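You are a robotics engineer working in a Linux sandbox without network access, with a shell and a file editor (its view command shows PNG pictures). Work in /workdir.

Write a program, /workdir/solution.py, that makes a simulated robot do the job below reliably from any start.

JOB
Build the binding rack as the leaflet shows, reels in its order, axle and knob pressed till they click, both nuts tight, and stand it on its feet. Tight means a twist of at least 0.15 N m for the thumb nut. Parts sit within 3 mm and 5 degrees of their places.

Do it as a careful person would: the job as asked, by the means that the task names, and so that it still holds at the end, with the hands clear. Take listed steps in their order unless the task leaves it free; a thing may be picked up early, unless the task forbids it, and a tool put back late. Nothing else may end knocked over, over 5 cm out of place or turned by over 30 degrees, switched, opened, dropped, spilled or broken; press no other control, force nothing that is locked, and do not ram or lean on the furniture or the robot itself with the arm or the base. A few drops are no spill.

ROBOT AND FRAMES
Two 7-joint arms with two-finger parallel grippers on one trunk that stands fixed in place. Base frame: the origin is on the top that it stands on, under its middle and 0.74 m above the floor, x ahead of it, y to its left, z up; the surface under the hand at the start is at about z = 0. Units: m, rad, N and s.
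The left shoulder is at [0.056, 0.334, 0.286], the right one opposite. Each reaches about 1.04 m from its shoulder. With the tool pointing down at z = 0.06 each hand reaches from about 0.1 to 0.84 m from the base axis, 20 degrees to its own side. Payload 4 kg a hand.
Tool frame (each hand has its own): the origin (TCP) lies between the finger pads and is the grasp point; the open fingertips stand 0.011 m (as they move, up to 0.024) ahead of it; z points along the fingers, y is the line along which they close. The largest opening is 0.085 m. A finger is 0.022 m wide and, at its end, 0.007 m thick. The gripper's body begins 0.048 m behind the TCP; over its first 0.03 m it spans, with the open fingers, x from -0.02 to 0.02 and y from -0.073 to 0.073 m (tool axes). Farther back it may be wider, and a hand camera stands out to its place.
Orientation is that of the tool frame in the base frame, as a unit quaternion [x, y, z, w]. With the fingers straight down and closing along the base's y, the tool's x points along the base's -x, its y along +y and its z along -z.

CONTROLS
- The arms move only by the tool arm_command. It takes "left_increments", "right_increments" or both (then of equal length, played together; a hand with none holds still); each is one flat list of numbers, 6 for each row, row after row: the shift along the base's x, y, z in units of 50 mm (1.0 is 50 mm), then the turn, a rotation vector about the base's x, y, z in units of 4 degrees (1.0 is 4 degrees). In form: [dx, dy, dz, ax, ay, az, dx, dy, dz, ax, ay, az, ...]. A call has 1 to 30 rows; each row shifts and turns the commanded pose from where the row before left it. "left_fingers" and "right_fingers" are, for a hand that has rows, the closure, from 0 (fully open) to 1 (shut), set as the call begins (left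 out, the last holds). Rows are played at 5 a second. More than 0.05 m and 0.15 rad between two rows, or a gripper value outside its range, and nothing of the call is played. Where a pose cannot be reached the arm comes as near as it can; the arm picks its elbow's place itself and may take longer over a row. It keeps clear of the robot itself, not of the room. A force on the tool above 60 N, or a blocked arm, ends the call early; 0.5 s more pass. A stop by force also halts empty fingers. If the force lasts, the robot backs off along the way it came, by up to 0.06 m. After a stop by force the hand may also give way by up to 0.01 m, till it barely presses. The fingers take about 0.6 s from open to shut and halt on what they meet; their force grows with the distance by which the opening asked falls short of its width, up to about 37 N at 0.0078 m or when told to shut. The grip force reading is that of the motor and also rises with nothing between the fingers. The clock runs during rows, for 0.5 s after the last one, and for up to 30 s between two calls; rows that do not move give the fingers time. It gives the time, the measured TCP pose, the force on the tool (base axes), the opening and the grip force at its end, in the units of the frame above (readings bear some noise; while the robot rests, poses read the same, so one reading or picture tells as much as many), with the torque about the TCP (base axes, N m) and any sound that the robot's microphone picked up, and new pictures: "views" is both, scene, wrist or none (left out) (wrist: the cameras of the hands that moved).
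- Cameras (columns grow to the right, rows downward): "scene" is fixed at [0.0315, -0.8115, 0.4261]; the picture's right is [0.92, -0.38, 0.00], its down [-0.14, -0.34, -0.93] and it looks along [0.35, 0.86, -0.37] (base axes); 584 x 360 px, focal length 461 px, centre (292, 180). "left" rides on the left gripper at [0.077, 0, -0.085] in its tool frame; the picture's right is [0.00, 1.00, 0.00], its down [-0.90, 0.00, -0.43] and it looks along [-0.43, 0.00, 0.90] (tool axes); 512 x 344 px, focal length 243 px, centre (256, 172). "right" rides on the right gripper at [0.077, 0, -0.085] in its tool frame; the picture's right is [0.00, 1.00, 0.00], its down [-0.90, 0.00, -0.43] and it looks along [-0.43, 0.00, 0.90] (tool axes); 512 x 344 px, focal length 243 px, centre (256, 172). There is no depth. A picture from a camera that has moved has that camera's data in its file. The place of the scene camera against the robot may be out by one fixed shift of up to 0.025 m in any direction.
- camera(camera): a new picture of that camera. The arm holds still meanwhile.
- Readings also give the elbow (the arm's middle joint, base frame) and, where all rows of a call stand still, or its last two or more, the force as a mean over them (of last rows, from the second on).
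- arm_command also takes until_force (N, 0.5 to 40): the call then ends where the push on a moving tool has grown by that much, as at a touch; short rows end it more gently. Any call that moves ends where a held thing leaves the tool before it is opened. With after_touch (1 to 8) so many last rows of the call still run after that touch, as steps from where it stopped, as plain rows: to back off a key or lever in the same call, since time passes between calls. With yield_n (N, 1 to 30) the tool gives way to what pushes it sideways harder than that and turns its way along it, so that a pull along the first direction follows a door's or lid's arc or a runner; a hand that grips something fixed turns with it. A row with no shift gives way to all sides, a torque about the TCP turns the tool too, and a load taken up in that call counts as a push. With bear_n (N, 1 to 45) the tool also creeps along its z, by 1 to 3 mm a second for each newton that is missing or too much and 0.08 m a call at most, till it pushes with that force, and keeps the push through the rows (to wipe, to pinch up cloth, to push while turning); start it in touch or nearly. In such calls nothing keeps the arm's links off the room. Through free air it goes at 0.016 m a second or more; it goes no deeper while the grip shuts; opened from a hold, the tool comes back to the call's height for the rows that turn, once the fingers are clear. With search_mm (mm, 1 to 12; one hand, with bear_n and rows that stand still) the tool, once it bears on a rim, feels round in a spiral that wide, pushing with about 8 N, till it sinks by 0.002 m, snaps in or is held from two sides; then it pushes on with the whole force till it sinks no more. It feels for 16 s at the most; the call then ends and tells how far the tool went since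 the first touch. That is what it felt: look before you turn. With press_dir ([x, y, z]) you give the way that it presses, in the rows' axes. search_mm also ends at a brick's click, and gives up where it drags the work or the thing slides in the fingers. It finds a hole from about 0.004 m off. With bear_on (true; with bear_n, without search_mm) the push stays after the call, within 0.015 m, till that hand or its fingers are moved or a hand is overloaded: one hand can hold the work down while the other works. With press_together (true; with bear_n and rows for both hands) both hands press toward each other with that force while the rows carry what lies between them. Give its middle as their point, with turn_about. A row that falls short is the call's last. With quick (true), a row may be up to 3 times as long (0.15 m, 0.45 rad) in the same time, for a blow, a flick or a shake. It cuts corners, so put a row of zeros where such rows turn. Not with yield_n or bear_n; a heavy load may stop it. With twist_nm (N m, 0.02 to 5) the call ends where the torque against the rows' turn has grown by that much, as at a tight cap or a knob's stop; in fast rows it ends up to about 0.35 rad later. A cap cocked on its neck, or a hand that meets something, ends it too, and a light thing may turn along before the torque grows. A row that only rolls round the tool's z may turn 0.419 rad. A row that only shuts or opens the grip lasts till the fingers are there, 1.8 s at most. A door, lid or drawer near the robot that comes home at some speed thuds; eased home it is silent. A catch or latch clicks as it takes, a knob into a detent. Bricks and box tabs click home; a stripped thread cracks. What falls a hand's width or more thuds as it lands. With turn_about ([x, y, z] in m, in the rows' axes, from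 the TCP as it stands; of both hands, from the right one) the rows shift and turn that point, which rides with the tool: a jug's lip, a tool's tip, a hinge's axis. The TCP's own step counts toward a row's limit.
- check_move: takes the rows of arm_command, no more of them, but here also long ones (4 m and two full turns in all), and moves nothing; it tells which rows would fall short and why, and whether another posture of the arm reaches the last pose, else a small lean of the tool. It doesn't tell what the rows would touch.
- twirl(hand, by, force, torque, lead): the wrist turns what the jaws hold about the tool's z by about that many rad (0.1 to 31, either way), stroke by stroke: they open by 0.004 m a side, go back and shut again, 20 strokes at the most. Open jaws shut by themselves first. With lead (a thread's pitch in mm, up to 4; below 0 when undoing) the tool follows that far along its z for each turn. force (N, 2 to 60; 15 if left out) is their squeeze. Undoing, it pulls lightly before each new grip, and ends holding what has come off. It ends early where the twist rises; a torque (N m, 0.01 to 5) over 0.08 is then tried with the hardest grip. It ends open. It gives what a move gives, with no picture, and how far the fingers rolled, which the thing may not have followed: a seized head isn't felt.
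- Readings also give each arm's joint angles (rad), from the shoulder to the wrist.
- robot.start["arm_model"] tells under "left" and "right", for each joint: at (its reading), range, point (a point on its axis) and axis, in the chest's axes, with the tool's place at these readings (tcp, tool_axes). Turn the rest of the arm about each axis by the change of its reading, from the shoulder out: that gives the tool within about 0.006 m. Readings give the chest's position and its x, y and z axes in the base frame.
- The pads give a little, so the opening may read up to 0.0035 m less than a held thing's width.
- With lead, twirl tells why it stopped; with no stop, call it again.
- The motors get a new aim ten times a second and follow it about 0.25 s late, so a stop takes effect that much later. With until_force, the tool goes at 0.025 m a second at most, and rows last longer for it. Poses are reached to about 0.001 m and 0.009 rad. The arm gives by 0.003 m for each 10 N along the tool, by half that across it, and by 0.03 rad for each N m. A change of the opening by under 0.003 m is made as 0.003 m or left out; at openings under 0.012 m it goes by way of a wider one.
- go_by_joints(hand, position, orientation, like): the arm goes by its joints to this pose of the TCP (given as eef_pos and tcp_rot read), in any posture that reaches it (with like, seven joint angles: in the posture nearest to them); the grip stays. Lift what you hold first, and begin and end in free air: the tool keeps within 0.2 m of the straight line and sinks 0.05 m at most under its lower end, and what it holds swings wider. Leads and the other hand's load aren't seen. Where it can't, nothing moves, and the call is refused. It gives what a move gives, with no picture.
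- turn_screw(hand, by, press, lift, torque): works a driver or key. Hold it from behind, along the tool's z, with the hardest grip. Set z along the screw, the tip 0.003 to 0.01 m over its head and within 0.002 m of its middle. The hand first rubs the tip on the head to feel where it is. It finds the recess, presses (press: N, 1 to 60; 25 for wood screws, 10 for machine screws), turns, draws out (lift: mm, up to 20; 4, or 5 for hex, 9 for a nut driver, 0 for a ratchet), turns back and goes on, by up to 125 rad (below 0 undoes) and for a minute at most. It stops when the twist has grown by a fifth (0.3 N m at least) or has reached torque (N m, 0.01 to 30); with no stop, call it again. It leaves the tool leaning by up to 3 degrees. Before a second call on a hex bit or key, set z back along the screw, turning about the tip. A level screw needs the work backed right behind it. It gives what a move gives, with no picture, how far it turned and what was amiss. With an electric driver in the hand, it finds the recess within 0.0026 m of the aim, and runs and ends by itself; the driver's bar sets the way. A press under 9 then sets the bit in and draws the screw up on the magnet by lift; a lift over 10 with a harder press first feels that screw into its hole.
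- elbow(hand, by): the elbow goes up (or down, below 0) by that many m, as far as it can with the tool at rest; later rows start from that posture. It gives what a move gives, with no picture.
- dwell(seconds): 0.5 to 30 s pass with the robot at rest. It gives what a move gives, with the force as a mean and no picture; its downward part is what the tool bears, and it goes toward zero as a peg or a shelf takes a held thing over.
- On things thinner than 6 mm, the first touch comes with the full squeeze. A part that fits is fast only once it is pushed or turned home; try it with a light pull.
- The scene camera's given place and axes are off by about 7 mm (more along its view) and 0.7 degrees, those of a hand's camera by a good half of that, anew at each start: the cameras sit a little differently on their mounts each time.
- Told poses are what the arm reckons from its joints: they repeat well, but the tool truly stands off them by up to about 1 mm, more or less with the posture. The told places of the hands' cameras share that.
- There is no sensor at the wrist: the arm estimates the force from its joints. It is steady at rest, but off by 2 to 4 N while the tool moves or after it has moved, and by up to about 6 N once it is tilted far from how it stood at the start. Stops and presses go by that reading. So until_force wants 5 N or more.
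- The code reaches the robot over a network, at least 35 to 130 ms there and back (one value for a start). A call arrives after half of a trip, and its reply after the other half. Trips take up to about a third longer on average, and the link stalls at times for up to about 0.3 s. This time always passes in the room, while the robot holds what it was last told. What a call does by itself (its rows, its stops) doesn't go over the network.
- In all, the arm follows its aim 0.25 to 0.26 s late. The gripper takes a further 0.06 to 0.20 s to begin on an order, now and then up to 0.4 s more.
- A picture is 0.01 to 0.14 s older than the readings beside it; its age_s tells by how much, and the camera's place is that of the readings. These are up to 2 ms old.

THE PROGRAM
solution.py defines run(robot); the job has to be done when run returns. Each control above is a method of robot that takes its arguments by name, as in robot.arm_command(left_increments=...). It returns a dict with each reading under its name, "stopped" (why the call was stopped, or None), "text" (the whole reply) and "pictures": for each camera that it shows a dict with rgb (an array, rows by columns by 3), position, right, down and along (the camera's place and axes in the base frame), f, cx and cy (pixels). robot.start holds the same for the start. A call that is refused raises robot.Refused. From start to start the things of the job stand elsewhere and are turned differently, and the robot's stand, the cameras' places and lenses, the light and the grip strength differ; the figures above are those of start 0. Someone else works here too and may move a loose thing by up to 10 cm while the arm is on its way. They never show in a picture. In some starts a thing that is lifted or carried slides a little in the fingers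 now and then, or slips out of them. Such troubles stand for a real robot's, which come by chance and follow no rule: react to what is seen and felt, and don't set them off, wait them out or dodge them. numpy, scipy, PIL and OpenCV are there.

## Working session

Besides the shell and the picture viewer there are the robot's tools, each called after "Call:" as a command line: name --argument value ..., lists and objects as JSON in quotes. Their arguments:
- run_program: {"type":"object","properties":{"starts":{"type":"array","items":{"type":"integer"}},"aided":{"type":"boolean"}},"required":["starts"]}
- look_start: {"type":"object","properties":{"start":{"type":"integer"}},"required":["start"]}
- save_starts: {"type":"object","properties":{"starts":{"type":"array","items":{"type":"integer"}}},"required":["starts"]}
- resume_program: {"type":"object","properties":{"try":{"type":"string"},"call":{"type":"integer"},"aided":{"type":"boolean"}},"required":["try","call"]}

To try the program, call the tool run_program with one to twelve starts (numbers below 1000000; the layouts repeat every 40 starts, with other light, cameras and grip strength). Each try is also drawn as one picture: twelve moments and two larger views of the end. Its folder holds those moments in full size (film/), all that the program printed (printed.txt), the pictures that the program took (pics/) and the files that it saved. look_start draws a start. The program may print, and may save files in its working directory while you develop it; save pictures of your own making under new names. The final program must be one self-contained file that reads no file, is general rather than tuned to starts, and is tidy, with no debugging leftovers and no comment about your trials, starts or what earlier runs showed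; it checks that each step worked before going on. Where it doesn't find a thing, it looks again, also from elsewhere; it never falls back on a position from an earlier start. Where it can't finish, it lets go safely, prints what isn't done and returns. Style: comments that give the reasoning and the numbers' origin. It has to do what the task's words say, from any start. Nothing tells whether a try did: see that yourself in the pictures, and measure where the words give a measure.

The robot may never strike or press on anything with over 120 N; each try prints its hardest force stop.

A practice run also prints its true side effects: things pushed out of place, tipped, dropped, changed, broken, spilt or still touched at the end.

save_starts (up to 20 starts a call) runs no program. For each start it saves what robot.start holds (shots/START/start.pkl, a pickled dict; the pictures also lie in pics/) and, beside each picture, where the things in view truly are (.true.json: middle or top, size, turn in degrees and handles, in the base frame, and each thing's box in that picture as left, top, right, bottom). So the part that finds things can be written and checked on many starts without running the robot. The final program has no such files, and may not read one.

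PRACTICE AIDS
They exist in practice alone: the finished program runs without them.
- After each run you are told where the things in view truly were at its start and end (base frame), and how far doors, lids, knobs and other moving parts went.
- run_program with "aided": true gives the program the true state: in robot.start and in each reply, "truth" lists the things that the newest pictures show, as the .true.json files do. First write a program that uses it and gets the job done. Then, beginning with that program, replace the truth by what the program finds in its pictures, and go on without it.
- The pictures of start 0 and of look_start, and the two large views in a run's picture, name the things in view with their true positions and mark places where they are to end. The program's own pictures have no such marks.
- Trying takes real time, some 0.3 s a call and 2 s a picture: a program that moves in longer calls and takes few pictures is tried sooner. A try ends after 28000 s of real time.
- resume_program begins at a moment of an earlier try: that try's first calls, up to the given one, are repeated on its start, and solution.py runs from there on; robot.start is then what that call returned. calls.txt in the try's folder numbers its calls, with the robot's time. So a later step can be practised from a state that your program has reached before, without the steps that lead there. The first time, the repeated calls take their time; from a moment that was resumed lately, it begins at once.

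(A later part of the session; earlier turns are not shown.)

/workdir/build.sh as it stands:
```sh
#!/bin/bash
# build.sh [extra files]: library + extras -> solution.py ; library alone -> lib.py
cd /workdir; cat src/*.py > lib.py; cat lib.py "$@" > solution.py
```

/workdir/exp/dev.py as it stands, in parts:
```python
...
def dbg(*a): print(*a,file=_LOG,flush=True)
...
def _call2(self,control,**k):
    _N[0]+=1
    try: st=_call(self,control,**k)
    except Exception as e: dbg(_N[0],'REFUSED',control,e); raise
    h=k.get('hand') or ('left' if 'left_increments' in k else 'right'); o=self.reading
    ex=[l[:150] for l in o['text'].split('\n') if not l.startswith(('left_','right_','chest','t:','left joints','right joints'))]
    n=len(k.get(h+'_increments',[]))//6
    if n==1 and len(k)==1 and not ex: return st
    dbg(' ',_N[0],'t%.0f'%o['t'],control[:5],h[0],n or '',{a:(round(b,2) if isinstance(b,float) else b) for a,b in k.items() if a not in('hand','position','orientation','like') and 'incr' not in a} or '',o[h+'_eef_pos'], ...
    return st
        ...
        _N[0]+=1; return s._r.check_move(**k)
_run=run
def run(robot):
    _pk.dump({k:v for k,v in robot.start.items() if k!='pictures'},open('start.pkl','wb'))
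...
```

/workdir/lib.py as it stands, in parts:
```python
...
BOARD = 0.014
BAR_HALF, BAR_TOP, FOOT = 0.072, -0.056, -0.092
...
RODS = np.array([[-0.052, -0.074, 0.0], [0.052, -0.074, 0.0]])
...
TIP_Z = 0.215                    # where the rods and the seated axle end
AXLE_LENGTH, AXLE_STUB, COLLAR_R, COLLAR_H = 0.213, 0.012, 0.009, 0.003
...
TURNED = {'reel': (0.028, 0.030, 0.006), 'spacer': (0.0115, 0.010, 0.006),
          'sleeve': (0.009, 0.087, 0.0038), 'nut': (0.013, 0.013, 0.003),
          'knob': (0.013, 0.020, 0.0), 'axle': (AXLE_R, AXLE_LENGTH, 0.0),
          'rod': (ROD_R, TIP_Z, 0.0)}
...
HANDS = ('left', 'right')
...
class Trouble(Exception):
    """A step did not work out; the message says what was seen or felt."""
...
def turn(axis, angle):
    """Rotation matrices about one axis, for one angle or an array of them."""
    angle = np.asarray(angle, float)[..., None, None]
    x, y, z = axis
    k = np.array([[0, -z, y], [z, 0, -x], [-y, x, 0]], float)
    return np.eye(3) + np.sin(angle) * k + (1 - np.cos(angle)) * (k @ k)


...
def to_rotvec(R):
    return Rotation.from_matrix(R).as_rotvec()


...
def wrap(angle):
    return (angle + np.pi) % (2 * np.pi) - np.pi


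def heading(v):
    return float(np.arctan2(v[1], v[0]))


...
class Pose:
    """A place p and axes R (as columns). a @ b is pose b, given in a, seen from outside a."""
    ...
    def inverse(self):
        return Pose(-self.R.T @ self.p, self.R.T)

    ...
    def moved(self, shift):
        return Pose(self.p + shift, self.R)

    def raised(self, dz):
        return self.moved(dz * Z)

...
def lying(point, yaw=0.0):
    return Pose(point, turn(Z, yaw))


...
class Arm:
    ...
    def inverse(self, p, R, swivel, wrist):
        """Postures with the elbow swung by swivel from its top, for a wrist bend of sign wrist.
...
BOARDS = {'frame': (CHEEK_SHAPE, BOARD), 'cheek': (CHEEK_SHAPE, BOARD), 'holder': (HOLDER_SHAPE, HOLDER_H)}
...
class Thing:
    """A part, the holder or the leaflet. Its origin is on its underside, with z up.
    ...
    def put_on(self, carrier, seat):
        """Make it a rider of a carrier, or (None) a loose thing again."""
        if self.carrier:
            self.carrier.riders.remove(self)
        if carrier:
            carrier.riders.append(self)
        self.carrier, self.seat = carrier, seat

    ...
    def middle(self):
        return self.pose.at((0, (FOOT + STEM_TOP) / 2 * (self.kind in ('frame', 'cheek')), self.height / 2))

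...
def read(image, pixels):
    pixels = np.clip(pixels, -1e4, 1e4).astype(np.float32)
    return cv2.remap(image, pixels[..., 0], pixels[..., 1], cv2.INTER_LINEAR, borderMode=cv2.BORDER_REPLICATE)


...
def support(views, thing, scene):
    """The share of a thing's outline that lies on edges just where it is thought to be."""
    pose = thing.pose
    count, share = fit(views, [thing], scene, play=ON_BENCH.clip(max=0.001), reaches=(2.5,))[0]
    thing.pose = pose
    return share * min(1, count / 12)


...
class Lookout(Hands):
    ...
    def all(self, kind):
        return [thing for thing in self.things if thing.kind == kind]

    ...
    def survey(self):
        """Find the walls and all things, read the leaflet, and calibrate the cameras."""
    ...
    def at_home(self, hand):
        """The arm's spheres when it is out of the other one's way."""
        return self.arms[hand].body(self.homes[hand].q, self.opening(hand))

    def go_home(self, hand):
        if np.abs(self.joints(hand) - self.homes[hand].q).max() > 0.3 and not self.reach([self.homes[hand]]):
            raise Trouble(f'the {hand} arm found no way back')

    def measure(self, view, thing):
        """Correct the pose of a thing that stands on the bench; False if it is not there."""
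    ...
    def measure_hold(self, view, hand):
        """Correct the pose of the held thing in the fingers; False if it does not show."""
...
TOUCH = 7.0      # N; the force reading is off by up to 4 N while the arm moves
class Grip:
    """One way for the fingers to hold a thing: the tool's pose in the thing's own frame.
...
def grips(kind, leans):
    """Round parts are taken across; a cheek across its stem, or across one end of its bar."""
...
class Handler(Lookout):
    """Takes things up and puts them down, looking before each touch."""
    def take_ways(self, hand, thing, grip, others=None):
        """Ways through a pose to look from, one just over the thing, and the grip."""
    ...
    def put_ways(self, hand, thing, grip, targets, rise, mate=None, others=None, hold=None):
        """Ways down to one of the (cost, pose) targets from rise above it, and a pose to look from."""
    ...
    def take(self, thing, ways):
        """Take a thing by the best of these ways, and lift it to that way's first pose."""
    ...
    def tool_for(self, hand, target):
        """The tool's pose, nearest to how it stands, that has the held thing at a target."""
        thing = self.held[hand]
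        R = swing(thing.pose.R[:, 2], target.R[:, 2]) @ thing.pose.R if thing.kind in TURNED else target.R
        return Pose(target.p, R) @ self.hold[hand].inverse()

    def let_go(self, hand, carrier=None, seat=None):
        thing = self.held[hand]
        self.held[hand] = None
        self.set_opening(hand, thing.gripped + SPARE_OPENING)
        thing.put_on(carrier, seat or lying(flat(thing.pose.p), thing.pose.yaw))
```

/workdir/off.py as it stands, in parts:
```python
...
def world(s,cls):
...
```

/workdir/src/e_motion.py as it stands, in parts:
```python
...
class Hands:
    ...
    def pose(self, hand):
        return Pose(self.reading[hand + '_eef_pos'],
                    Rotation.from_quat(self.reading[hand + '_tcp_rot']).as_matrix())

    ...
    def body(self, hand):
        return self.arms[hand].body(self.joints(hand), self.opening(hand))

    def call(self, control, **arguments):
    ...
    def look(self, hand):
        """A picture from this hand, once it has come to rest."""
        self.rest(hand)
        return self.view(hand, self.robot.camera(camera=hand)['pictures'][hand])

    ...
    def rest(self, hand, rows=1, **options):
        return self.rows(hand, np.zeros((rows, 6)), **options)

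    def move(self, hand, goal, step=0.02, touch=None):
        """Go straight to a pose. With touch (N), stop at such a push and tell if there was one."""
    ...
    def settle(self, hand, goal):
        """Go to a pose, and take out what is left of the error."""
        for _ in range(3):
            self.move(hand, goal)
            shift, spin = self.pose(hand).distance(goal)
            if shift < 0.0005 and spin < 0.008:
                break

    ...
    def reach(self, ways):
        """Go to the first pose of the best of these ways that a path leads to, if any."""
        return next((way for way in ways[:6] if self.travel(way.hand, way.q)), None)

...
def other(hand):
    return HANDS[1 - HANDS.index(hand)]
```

```bash
cd /workdir && cat > src/j_job.py <<'E'
# ---------------------------------------------------------------------------------- the job
# Seats on the frame. The axle's collar ends 3 mm over the board; a spacer and a reel add 40 mm.
AXLE_SEAT = Pose((BOARD - AXLE_STUB) * Z)
SPACER_SEATS = [Pose((BOARD + COLLAR_H + 0.04 * k) * Z) for k in range(5)]
REEL_SEATS = [seat.raised(TURNED['spacer'][1]) for seat in SPACER_SEATS[:4]]
SLEEVE_SEATS = [Pose(rod + (BOARD + k * TURNED['sleeve'][1]) * Z) for k in (0, 1) for rod in RODS]
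CHEEK_SEAT = Pose((BOARD + 2 * TURNED['sleeve'][1]) * Z)
NUT_SEATS = [Pose(rod + CHEEK_SEAT.p + BOARD * Z) for rod in RODS]
KNOB_SEAT = CHEEK_SEAT.raised(BOARD)
STACK = [('spacer', SPACER_SEATS[0])] + [
    step for k in range(4) for step in (('reel', REEL_SEATS[k]), ('spacer', SPACER_SEATS[k + 1]))]
STEPS = ([('axle', AXLE_SEAT)] + STACK + [('sleeve', seat) for seat in SLEEVE_SEATS]
         + [('cheek', CHEEK_SEAT)] + [('nut', seat) for seat in NUT_SEATS] + [('knob', KNOB_SEAT)])
# At 38 degrees the wrist clears the shaft while the camera, underneath, still clears the bench.
LEANS = {'spacer': (38, 0), 'reel': (38, 0), 'sleeve': (38, 0), 'cheek': (0, 25, -25)}


def rise(kind, seat):
    """How far over its seat a part meets what it goes onto."""
    return AXLE_STUB if kind == 'axle' else TIP_Z - seat.p[2]


class Job(Handler):
    @property
    def frame(self):
        return self.all('frame')[0]

    def seat_ways(self, hand, thing, grip, seat, **options):
        return self.put_ways(hand, thing, grip, [(0, self.frame.pose @ seat)], rise(thing.kind, seat),
                             mate=self.frame, **options)

    def rack_ways(self, hand, others=None):
        """Ways to take the built rack by a middle reel, from the stem's side, and stand it up.

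        It turns about its lower foot edge, 6 mm over the bench, so that it has no way to fall.
        """
        frame, ways = self.frame, []
        edge = Pose((0, FOOT, 0))
        for lean, seat in itertools.product((62, 70), (REEL_SEATS[2], REEL_SEATS[1])):
            grip = Grip('reel', np.radians(lean), seat.p, np.pi / 2, low=0.0005)
            at, options = frame.pose @ grip.pose, []
            for shift, spin in itertools.product(itertools.product((0, -0.06, 0.06), (0, -0.06, -0.12)), (0, -25, 25, -50, 50)):
                def rack(share, lift):
                    return (frame.pose.moved(share * np.append(shift, 0) + lift * Z) @ edge
                            @ Pose(R=turn(Z, share * np.radians(spin)) @ turn(X, share * np.pi / 2)) @ edge.inverse())
                poses = [rack(share, 0.006) @ grip.pose for share in np.linspace(0, 1, 7)] + [rack(1, 0) @ grip.pose]
                options.append((np.hypot(*shift) * 5 + abs(spin) / 100, [at.moved(-0.08 * at.R[:, 2]), at] + poses, grip))
            ways += self.ways(hand, options, opening=grip.opening, load=(frame, grip.pose.inverse()),
                              others=self.at_home(other(hand)) if others is None else others)
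        return sorted(ways, key=lambda way: way.cost)


E
./build.sh; cat > tmp/t8.py <<'E'
from off import *
J=world(10,Job); lf=J.all('leaflet'); 
for x,y,yaw in [(x,y,yaw) for x,y in ((0.3,0.0),(0.37,0.0),(0.3,-0.1),(0.35,0.12),(0.35,-0.15)) for yaw in (-150,-120,-90,-60,-30,0,30,60,90,120,180)]:
    fr=Thing('frame',lying((x,y,0),np.radians(yaw-90))); J.things=lf+[fr]; out=[]; t0=time.process_time()
    for k,(kind,seat) in enumerate(STEPS):
        t=Thing(kind,seat)
        if k in(0,1,2,10,11,12,13,14,15,16):
            out.append(kind[:2]+':'+''.join(h[0].upper() if any(J.seat_ways(h,t,g,seat) for g in grips(kind,LEANS.get(kind,(0,))[:1])) else '.' for h in HANDS))
        t.put_on(fr,seat); J.things.append(t)
    t1=time.process_time()
    out.append('up:'+''.join(h[0].upper() if J.rack_ways(h) else '.' for h in HANDS))
    print(x,y,'%4d'%yaw,' '.join(out),'%.1f %.1f'%(t1-t0,time.process_time()-t1))
E
./py tmp/t8.py 2>&1 | tail -60
```

```text
0.3 0.0 -150 ax:LR sp:LR re:LR sl:LR sl:LR sl:LR sl:LR ch:LR nu:LR nu:LR up:L. 1.3 1.5
0.3 0.0 -120 ax:LR sp:LR re:LR sl:LR sl:LR sl:LR sl:LR ch:LR nu:LR nu:LR up:.. 1.3 0.9
0.3 0.0  -90 ax:LR sp:LR re:LR sl:LR sl:LR sl:LR sl:LR ch:LR nu:LR nu:LR up:.. 1.2 0.9
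0.3 0.0  -60 ax:LR sp:LR re:LR sl:LR sl:LR sl:LR sl:LR ch:LR nu:LR nu:LR up:.R 1.2 1.4
0.3 0.0  -30 ax:LR sp:LR re:LR sl:LR sl:LR sl:LR sl:LR ch:LR nu:LR nu:LR up:.. 1.3 1.2
0.3 0.0    0 ax:LR sp:LR re:LR sl:LR sl:LR sl:LR sl:LR ch:LR nu:LR nu:LR up:.. 1.2 1.2
0.3 0.0   30 ax:LR sp:LR re:LR sl:LR sl:LR sl:LR sl:LR ch:LR nu:LR nu:LR up:L. 1.2 1.4
0.3 0.0   60 ax:LR sp:LR re:LR sl:LR sl:LR sl:LR sl:LR ch:LR nu:LR nu:LR up:L. 1.1 1.4
0.3 0.0   90 ax:LR sp:LR re:LR sl:LR sl:LR sl:LR sl:LR ch:LR nu:LR nu:LR up:.. 1.2 1.1
0.3 0.0  120 ax:LR sp:LR re:LR sl:LR sl:LR sl:LR sl:LR ch:LR nu:LR nu:LR up:.. 1.3 1.4
0.3 0.0  180 ax:LR sp:LR re:LR sl:LR sl:LR sl:LR sl:LR ch:LR nu:LR nu:LR up:.. 1.2 1.5
0.37 0.0 -150 ax:LR sp:LR re:LR sl:LR sl:LR sl:LR sl:LR ch:LR nu:LR nu:LR up:.. 1.2 1.5
0.37 0.0 -120 ax:LR sp:LR re:LR sl:L. sl:LR sl:LR sl:LR ch:LR nu:LR nu:LR up:.. 1.3 1.1
0.37 0.0  -90 ax:LR sp:LR re:LR sl:L. sl:LR sl:LR sl:LR ch:LR nu:LR nu:LR up:.R 1.2 1.3
0.37 0.0  -60 ax:LR sp:LR re:LR sl:LR sl:LR sl:LR sl:LR ch:LR nu:LR nu:LR up:.R 1.2 1.0
0.37 0.0  -30 ax:LR sp:LR re:LR sl:LR sl:LR sl:LR sl:LR ch:LR nu:LR nu:LR up:.. 1.2 1.0
0.37 0.0    0 ax:LR sp:LR re:LR sl:LR sl:LR sl:LR sl:LR ch:LR nu:LR nu:LR up:.. 1.2 1.1
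0.37 0.0   30 ax:LR sp:LR re:LR sl:LR sl:LR sl:LR sl:LR ch:LR nu:LR nu:LR up:.. 1.2 1.1
0.37 0.0   60 ax:LR sp:LR re:LR sl:LR sl:LR sl:LR sl:LR ch:LR nu:LR nu:LR up:L. 1.2 1.5
0.37 0.0   90 ax:LR sp:LR re:LR sl:LR sl:.R sl:LR sl:LR ch:LR nu:LR nu:LR up:L. 1.2 1.4
0.37 0.0  120 ax:LR sp:LR re:LR sl:LR sl:.R sl:LR sl:LR ch:LR nu:LR nu:LR up:.. 1.1 1.8
0.37 0.0  180 ax:LR sp:LR re:LR sl:.R sl:L. sl:LR sl:LR ch:LR nu:LR nu:LR up:.. 1.2 2.2
0.3 -0.1 -150 ax:LR sp:LR re:LR sl:LR sl:LR sl:LR sl:LR ch:LR nu:LR nu:LR up:.. 1.2 1.3
0.3 -0.1 -120 ax:LR sp:LR re:LR sl:LR sl:LR sl:LR sl:LR ch:LR nu:LR nu:LR up:.. 1.1 1.0
0.3 -0.1  -90 ax:LR sp:LR re:LR sl:LR sl:LR sl:LR sl:LR ch:LR nu:LR nu:LR up:.R 1.2 1.1
0.3 -0.1  -60 ax:LR sp:LR re:LR sl:LR sl:LR sl:LR sl:LR ch:LR nu:LR nu:LR up:.R 1.2 1.3
0.3 -0.1  -30 ax:LR sp:LR re:LR sl:LR sl:LR sl:LR sl:LR ch:LR nu:LR nu:LR up:.. 1.3 1.1
0.3 -0.1    0 ax:LR sp:LR re:LR sl:LR sl:LR sl:LR sl:LR ch:LR nu:LR nu:LR up:.. 1.2 1.2
0.3 -0.1   30 ax:LR sp:LR re:LR sl:LR sl:LR sl:LR sl:LR ch:LR nu:LR nu:LR up:L. 1.2 1.4
0.3 -0.1   60 ax:LR sp:LR re:LR sl:LR sl:.R sl:LR sl:LR ch:LR nu:LR nu:LR up:L. 1.3 1.5
0.3 -0.1   90 ax:LR sp:LR re:LR sl:LR sl:LR sl:LR sl:LR ch:LR nu:LR nu:LR up:.R 1.3 1.3
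0.3 -0.1  120 ax:LR sp:LR re:LR sl:LR sl:LR sl:LR sl:LR ch:LR nu:LR nu:LR up:.. 1.3 1.4
0.3 -0.1  180 ax:LR sp:LR re:LR sl:LR sl:LR sl:LR sl:LR ch:LR nu:LR nu:LR up:.. 1.2 1.8
0.35 0.12 -150 ax:LR sp:LR re:LR sl:LR sl:L. sl:LR sl:LR ch:LR nu:LR nu:LR up:LR 1.2 1.4
0.35 0.12 -120 ax:LR sp:LR re:LR sl:LR sl:L. sl:LR sl:LR ch:LR nu:LR nu:LR up:L. 1.2 1.4
0.35 0.12  -90 ax:LR sp:LR re:LR sl:L. sl:LR sl:LR sl:LR ch:LR nu:LR nu:LR up:LR 1.1 1.4
0.35 0.12  -60 ax:LR sp:LR re:LR sl:L. sl:LR sl:LR sl:LR ch:LR nu:LR nu:LR up:.R 1.2 1.3
0.35 0.12  -30 ax:LR sp:LR re:LR sl:LR sl:LR sl:LR sl:LR ch:LR nu:LR nu:LR up:.. 1.2 1.0
0.35 0.12    0 ax:LR sp:LR re:LR sl:LR sl:LR sl:LR sl:LR ch:LR nu:LR nu:LR up:.. 1.2 1.1
0.35 0.12   30 ax:LR sp:LR re:LR sl:LR sl:LR sl:LR sl:LR ch:LR nu:LR nu:LR up:.. 1.2 1.1
0.35 0.12   60 ax:LR sp:LR re:LR sl:LR sl:LR sl:LR sl:LR ch:LR nu:LR nu:LR up:L. 1.2 1.3
0.35 0.12   90 ax:LR sp:LR re:LR sl:LR sl:LR sl:LR sl:LR ch:LR nu:LR nu:LR up:.. 1.2 1.2
0.35 0.12  120 ax:LR sp:LR re:LR sl:LR sl:LR sl:LR sl:LR ch:LR nu:LR nu:LR up:.. 1.3 1.5
0.35 0.12  180 ax:LR sp:LR re:LR sl:LR sl:L. sl:LR sl:LR ch:LR nu:LR nu:LR up:.R 1.2 1.5
0.35 -0.15 -150 ax:LR sp:LR re:LR sl:.R sl:LR sl:LR sl:LR ch:LR nu:LR nu:LR up:.. 1.3 2.2
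0.35 -0.15 -120 ax:LR sp:LR re:LR sl:LR sl:LR sl:LR sl:LR ch:LR nu:LR nu:LR up:.. 1.3 1.4
0.35 -0.15  -90 ax:LR sp:LR re:LR sl:LR sl:LR sl:LR sl:LR ch:LR nu:LR nu:LR up:.R 1.2 1.4
0.35 -0.15  -60 ax:LR sp:LR re:LR sl:LR sl:LR sl:LR sl:LR ch:LR nu:LR nu:LR up:.R 1.3 1.3
0.35 -0.15  -30 ax:LR sp:LR re:LR sl:LR sl:LR sl:LR sl:LR ch:LR nu:LR nu:LR up:.. 1.2 1.0
0.35 -0.15    0 ax:LR sp:LR re:LR sl:LR sl:LR sl:LR sl:LR ch:LR nu:LR nu:.R up:.. 1.1 1.1
0.35 -0.15   30 ax:LR sp:LR re:LR sl:LR sl:.R sl:LR sl:LR ch:LR nu:LR nu:.R up:.. 1.1 1.1
0.35 -0.15   60 ax:LR sp:LR re:LR sl:LR sl:.R sl:LR sl:LR ch:LR nu:LR nu:.R up:.. 1.1 1.4
0.35 -0.15   90 ax:LR sp:LR re:LR sl:LR sl:.R sl:LR sl:LR ch:LR nu:.R nu:LR up:.R 1.2 1.8
0.35 -0.15  120 ax:LR sp:LR re:LR sl:.R sl:LR sl:LR sl:LR ch:LR nu:.R nu:LR up:.R 1.3 2.0
0.35 -0.15  180 ax:LR sp:LR re:LR sl:.R sl:LR sl:LR sl:LR ch:LR nu:LR nu:LR up:.. 1.2 2.5
```

```bash
cd /workdir && python - <<'E'
s=open('src/j_job.py').read()
i=s.index("    def rack_ways")
s=s[:i]+'''    def fetch(self, things, seat):
        """Take the handiest of these things, in a grip that also serves for its seat."""
        kind, plans = things[0].kind, []
        for hand, grip in itertools.product(HANDS, grips(kind, LEANS.get(kind, (0,)))):
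            for put in self.seat_ways(hand, things[0], grip, seat)[:1]:
                for thing in things:
                    ways = self.take_ways(hand, thing, grip)
                    plans += [(put.cost + way.cost + abs(grip.lean), thing, ways) for way in ways[:1]]
        if not plans:
            raise Trouble(f'the {things[0].name} cannot be taken as its seat requires')
        _, thing, ways = min(plans, key=lambda plan: plan[0])
        self.go_home(other(ways[0].hand))
        return self.take(thing, ways)

    def lower(self, hand, grip, seat):
        """Bring the held part down onto its shaft; gives how far over its seat it stopped."""
        thing = self.held[hand]
        way = self.reach(self.seat_ways(hand, thing, grip, seat, hold=self.hold[hand], others=self.body(other(hand))))
        if not way:
            raise Trouble(f'no free way leads to the seat of the {thing.name}')
        view = self.look(hand)
        self.measure_hold(view, hand)
        if not self.measure(view, self.frame):
            raise Trouble('the frame is no longer where it was')
        target, height = self.frame.pose @ seat, rise(thing.kind, seat)
        at = self.tool_for(hand, target)
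        self.move(hand, at.raised(height + 0.012))
        self.settle(hand, at.raised(height + 0.005))
        self.look(hand)
        self.move(hand, at.raised(-0.002), step=0.005, touch=TOUCH)
        return way, thing.pose.p[2] - target.p[2]

    def install(self, things, seat):
        hand, grip = self.fetch(things, seat)
        thing = self.held[hand]
        way, short = self.lower(hand, grip, seat)
        dbg('SHORT', thing.name, short)
        if thing.kind == 'axle':
            self.rest(hand, rows=10, bear_n=30)
            dbg('axle at', thing.pose.p)
        elif thing.kind == 'knob':
            self.rest(hand, rows=15, bear_n=30)
            dbg('knob at', thing.pose.p)
        elif thing.kind == 'nut':
            self.call('twirl', hand=hand, by=31, lead=1.0, force=20, torque=0.05)
        elif short > 0.003:
            raise Trouble('stuck')
        self.look(hand)
        self.let_go(hand, self.frame, seat)
        self.move(hand, self.pose(hand).raised(way.poses[1].p[2] - self.pose(hand).p[2]), step=0.012)
        if thing.kind != 'nut':
            self.move(hand, way.poses[0])
        view = self.look(hand)
        self.measure(view, self.frame)
        dbg('support', support([view], thing, self.things))

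    def build(self):
        self.survey()
        colours = iter(self.order)
        for kind, seat in STEPS:
            colour = next(colours) if kind == 'reel' else None
            self.install([t for t in self.all(kind) if t.carrier is not self.frame and t.colour == colour], seat)


def run(robot):
    Job(robot).build()
'''
open('src/j_job.py','w').write(s)
s=open('exp/dev.py').read()
s=s.replace("_run=run\n","""def _true(H,thing):
    K={'frame':'rack frame','spacer':'spacer ring','reel':'binding reel','sleeve':'rail sleeve','cheek':'end cheek','axle':'reel axle','nut':'thumb nut','knob':'axle knob','holder':'rail holder'}
    m=thing.middle.copy()
    if thing.kind=='frame': m[2]=0.107
    c=[t for t in getattr(H.robot,'_truth',None) or [] if t['name']==K[thing.kind]]
    if not c: return ''
    t=min(c,key=lambda t:np.linalg.norm(t['centre']-m))
    return 'est-true %s tilt %s'%(((m-t['centre'])*1000).round(1),t.get('tilt'))+(' dyaw %.1f'%np.degrees(wrap(thing.pose.yaw-np.radians(t['yaw']))) if thing.kind in BOARDS else '')
_last=[None]
_fit=fit
def fit(*a,**k):
    _last[0]=_fit(*a,**k); return _last[0]
def _wrap(name,get):
    f=getattr(Lookout,name)
    def g(self,view,x,*a,**k):
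        t=get(self,x); p=t.pose; r=f(self,view,x,*a,**k)
        dbg('   ',name,'v%d'%view.n,t.name,r,'n %d share %.2f'%_last[0][0],'moved',((t.middle-(p@t.pose.inverse()).at(t.middle))*1000).round(1),'turn',np.degrees(to_rotvec(t.pose.R@p.R.T)).round(1),_true(self,t)); return r
    setattr(Lookout,name,g)
_wrap('measure',lambda s,x:x); _wrap('measure_hold',lambda s,x:s.held[x])
_take=Handler.take
def _take2(self,thing,ways,*a,**k):
    w=ways[0]; dbg('== take',thing.name,thing.pose.p,w.hand,'lean %.0f'%np.degrees(w.tag.lean),'side %.0f'%np.degrees(heading(w.poses[-1].R[:,0])),'cost %.2f'%w.cost)
    return _take(self,thing,ways,*a,**k)
Handler.take=_take2
_run=run
""")
s=s.replace("o[h+'_eef_pos'],'F',o[h+'_ft_force']","np.array(o[h+'_eef_pos']),'F',np.array(o[h+'_ft_force'])")
s=s.replace("if n==1 and len(k)==1 and not ex: return st","ex=[e for e in ex if e]\n    if n==1 and len(k)==1 and not ex: return st")
open('exp/dev.py','w').write(s)
E
./build.sh exp/dev.py
```

```text
(no output)
```

Call:
run_program --starts '[0]' --aided true

```text
start 0: the program crashed; ended at 118 s after 52 calls; force stops 0; side effects: none; picture: runs/011_start0/film.png
truly, at the start (base frame, m): rack frame middle [0.291, 0.066, 0.107], turned 92.0 degrees; spacer ring middle [0.42, -0.174, 0.005], turned 16.0 degrees; binding reel middle [0.168, -0.228, 0.015], turned 67.0 degrees; spacer ring middle [0.197, -0.053, 0.005], turned 90.0 degrees; binding reel middle [0.371, -0.259, 0.015], turned -16.0 degrees; spacer ring middle [0.431, -0.421, 0.005], turned 173.0 degrees; binding reel middle [0.155, -0.135, 0.015], turned 23.0 degrees; spacer ring middle [0.408, 0.02, 0.005], turned -145.0 degrees; binding reel middle [0.374, -0.071, 0.015], turned 26.0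 degrees; spacer ring middle [0.236, -0.292, 0.005], turned -77.0 degrees; rail sleeve middle [0.474, 0.337, 0.06], turned -89.0 degrees; rail sleeve middle [0.475, 0.287, 0.06], turned -89.0 degrees; rail sleeve middle [0.475, 0.237, 0.06], turned -89.0 degrees; rail sleeve middle [0.476, 0.187, 0.06], turned -89.0 degrees; end cheek middle [0.241, 0.253, 0.007], turned -74.0 degrees; reel axle middle [0.473, 0.39, 0.11], turned -89.0 degrees
truly, at the end (base frame, m): rack frame middle [0.292, 0.067, 0.107], turned 92.0 degrees; spacer ring middle [0.42, -0.174, 0.005], turned 16.0 degrees; binding reel middle [0.168, -0.228, 0.015], turned 67.0 degrees; spacer ring middle [0.197, -0.053, 0.005], turned 90.0 degrees; binding reel middle [0.371, -0.259, 0.015], turned -16.0 degrees; spacer ring middle [0.431, -0.421, 0.005], turned 173.0 degrees; binding reel middle [0.155, -0.135, 0.015], turned 23.0 degrees; spacer ring middle [0.408, 0.02, 0.005], turned -145.0 degrees; binding reel middle [0.374, -0.071, 0.015], turned 26.0 degrees; spacer ring middle [0.236, -0.292, 0.005], turned -77.0 degrees; rail sleeve middle [0.474, 0.337, 0.06], turned -89.0 degrees; rail sleeve middle [0.475, 0.287, 0.06], turned -89.0 degrees; rail sleeve middle [0.475, 0.237, 0.06], turned -89.0 degrees; rail sleeve middle [0.476, 0.187, 0.06], turned -89.0 degrees; end cheek middle [0.241, 0.253, 0.007], turned -74.0 degrees; reel axle middle [0.226, 0.032, 0.106], turned -130.0 degrees
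Traceback (most recent call last):
  File "solution.py", line 1568, in run
    try: _run(_Robot(robot))
         ~~~~^^^^^^^^^^^^^^^
  File "solution.py", line 1503, in run
    Job(robot).build()
    ~~~~~~~~~~~~~~~~^^
  File "solution.py", line 1499, in build
    self.install([t for t in self.all(kind) if t.carrier is not self.frame and t.colour == colour], seat)
    ~~~~~~~~~~~~^^^^^^^^^^^^^^^^^^^^^^^^^^^^^^^^^^^^^^^^^^^^^^^^^^^^^^^^^^^^^^^^^^^^^^^^^^^^^^^^^^^^^^^^^
  File "solution.py", line 1487, in install
    self.move(hand, self.pose(hand).raised(way.poses[1].p[2] - self.pose(hand).p[2]), step=0.012)
    ~~~~~~~~~^^^^^^^^^^^^^^^^^^^^^^^^^^^^^^^^^^^^^^^^^^^^^^^^^^^^^^^^^^^^^^^^^^^^^^^^^^^^^^^^^^^^
  File "solution.py", line 830, in move
    raise Trouble(f'the {hand} hand fell short of its goal')
<run_path>.Trouble: the left hand fell short of its goal
```

```bash
cd /workdir && ls runs && wc -l src/*.py exp/dev.py && cat runs/011_start0/dev.txt | tail -60
```

```text
002_start1
004_start0
005_start0
006_start0
007_start0
008_start0
009_start0
009_start10
010_start1
010_start12
010_start13
010_start14
010_start17
010_start2
010_start22
010_start3
010_start4
010_start6
010_start7
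010_start9
011_start0
  163 src/a_head.py
  325 src/b_arm.py
  153 src/c_things.py
   97 src/d_view.py
  184 src/e_motion.py
   86 src/f_fit.py
  202 src/g_find.py
   81 src/h_look.py
  115 src/i_handle.py
   97 src/j_job.py
   66 exp/dev.py
 1569 total
  1 t14 go_by r   [ 0.4198 -0.0469  0.384 ] F [ 0.7 -1.1  0.2] w 0.0851 dq 0.02 
  4 t20 go_by r   [ 0.3265 -0.1502  0.384 ] F [ 1.3  0.7 -0.2] w 0.0851 dq 0.14 
  7 t28 go_by r   [ 0.3003 -0.3029  0.3837] F [1.3 1.5 1.6] w 0.0851 dq 0.05 
  10 t39 go_by r   [ 0.3757 -0.3546  0.384 ] F [ 0.   0.5 -0.7] w 0.0851 dq 0.10 
  13 t54 go_by l   [0.33   0.1468 0.3845] F [-0.3  0.7  0.2] w 0.0851 dq 0.09 
  16 t60 go_by l   [0.2767 0.2199 0.3836] F [ 1.8  1.2 -0.3] w 0.0851 dq 0.02 
  19 t67 go_by l   [0.48   0.2131 0.3847] F [-0.1  0.3 -0.9] w 0.0851 dq 0.06 
  22 t70 go_by l   [0.3035 0.3966 0.3839] F [0.6 0.7 0.5] w 0.0851 dq 0.03 
  25 t84 go_by r   [ 0.2699 -0.3596  0.42  ] F [ 0.6 -0.4  0.4] w 0.0851 dq 0.02 
== take axle [0.4743 0.3896 0.004 ] left lean 0 side -59 cost 0.09
  26 t85 arm_c l 1 {'left_fingers': 0.72} [0.304  0.3964 0.3839] F [0.6 1.  0.4] w 0.0239  
  27 t87 go_by l   [0.4744 0.3894 0.3307] F [-1.3  0.5 -0.9] w 0.0239 dq 0.02 
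    measure v29 axle True n 101 share 0.82 moved [ 1.3 -1.   0. ] turn [-0. -0.  0.] est-true [ 2.6 -1.4  0.5] tilt 0
  30 t90 arm_c l 7  [0.4754 0.3882 0.2462] F [0.3 0.5 1. ] w 0.0239  
  31 t91 arm_c l 4  [0.476  0.3892 0.2133] F [-0.7  1.6 -0.3] w 0.0239  
  32 t93 arm_c l 6 {'until_force': 10.0} [0.4754 0.3885 0.2003] F [0.8 1.  0.8] w 0.0239  
  33 t94 arm_c l 3  [0.4754 0.3886 0.2006] F [0.9 0.8 0.5] w 0.0239  
  34 t95 arm_c l 1 {'left_fingers': 1.0} [0.4753 0.3883 0.2005] F [0.9 1.2 0.8] w 0.0099  
  35 t97 arm_c l 6  [0.4759 0.389  0.2466] F [ 0.  -0.5 -0.5] w 0.0099  
  36 t99 arm_c l 7  [0.4753 0.388  0.3299] F [ 0.5  1.2 -1.3] w 0.0099  
  37 t101 go_by l   [0.4004 0.1337 0.3219] F [-0.7 -0.2 -1.3] w 0.0099 dq 0.03 
  38 t103 go_by l   [0.2591 0.0653 0.2471] F [ 0.9  0.9 -0.9] w 0.0099 dq 0.01 
    measure_hold v40 axle True n 66 share 0.79 moved [ 0.5  0.4 -0.1] turn [-0.1  0.1  0. ] est-true [ 0.2 -1.9 -0.1] tilt 0
    measure v40 frame True n 84 share 0.99 moved [0.4 0.5 0. ] turn [-0. -0.  0.] est-true [1.3 0.7 0. ] tilt 0 dyaw -0.3
  41 t106 arm_c l 4  [0.2581 0.0649 0.2232] F [ 0.5  1.7 -0.9] w 0.0099  
  42 t107 arm_c l 3  [0.258  0.0649 0.2151] F [ 0.9  1.5 -0.7] w 0.0099  
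  43 t108 arm_c l 3  [0.2583 0.0661 0.216 ] F [ 0.8  1.3 -0.7] w 0.0099  
  44 t109 arm_c l 3  [0.2576 0.0653 0.2154] F [ 1.   1.1 -0.5] w 0.0099  
  47 t111 arm_c l 6 {'until_force': 7.0} [0.258  0.0651 0.2108] F [ 0.1  1.3 -0.4] w 0.0099  ["stopped in row 4 (left hand): the force on the tool changed by as much as was asked; the commanded pose now lies on the row's line, as far along as th"]
SHORT axle 0.012240252786089484
  48 t114 arm_c l 10 {'bear_n': 30} [0.2589 0.0624 0.2062] F [-2.2  1.7 27.5] w 0.0099  
axle at [0.2593 0.0621 0.0096]
  51 t116 arm_c l 1 {'left_fingers': 0.72} [0.259  0.0623 0.2061] F [ 0.4  1.6 -0.1] w 0.0237  
  52 t118 arm_c l 4  [0.2579 0.065  0.2098] F [0.2 1.2 0. ] w 0.0237  
real 100 s, cpu 7 s
```

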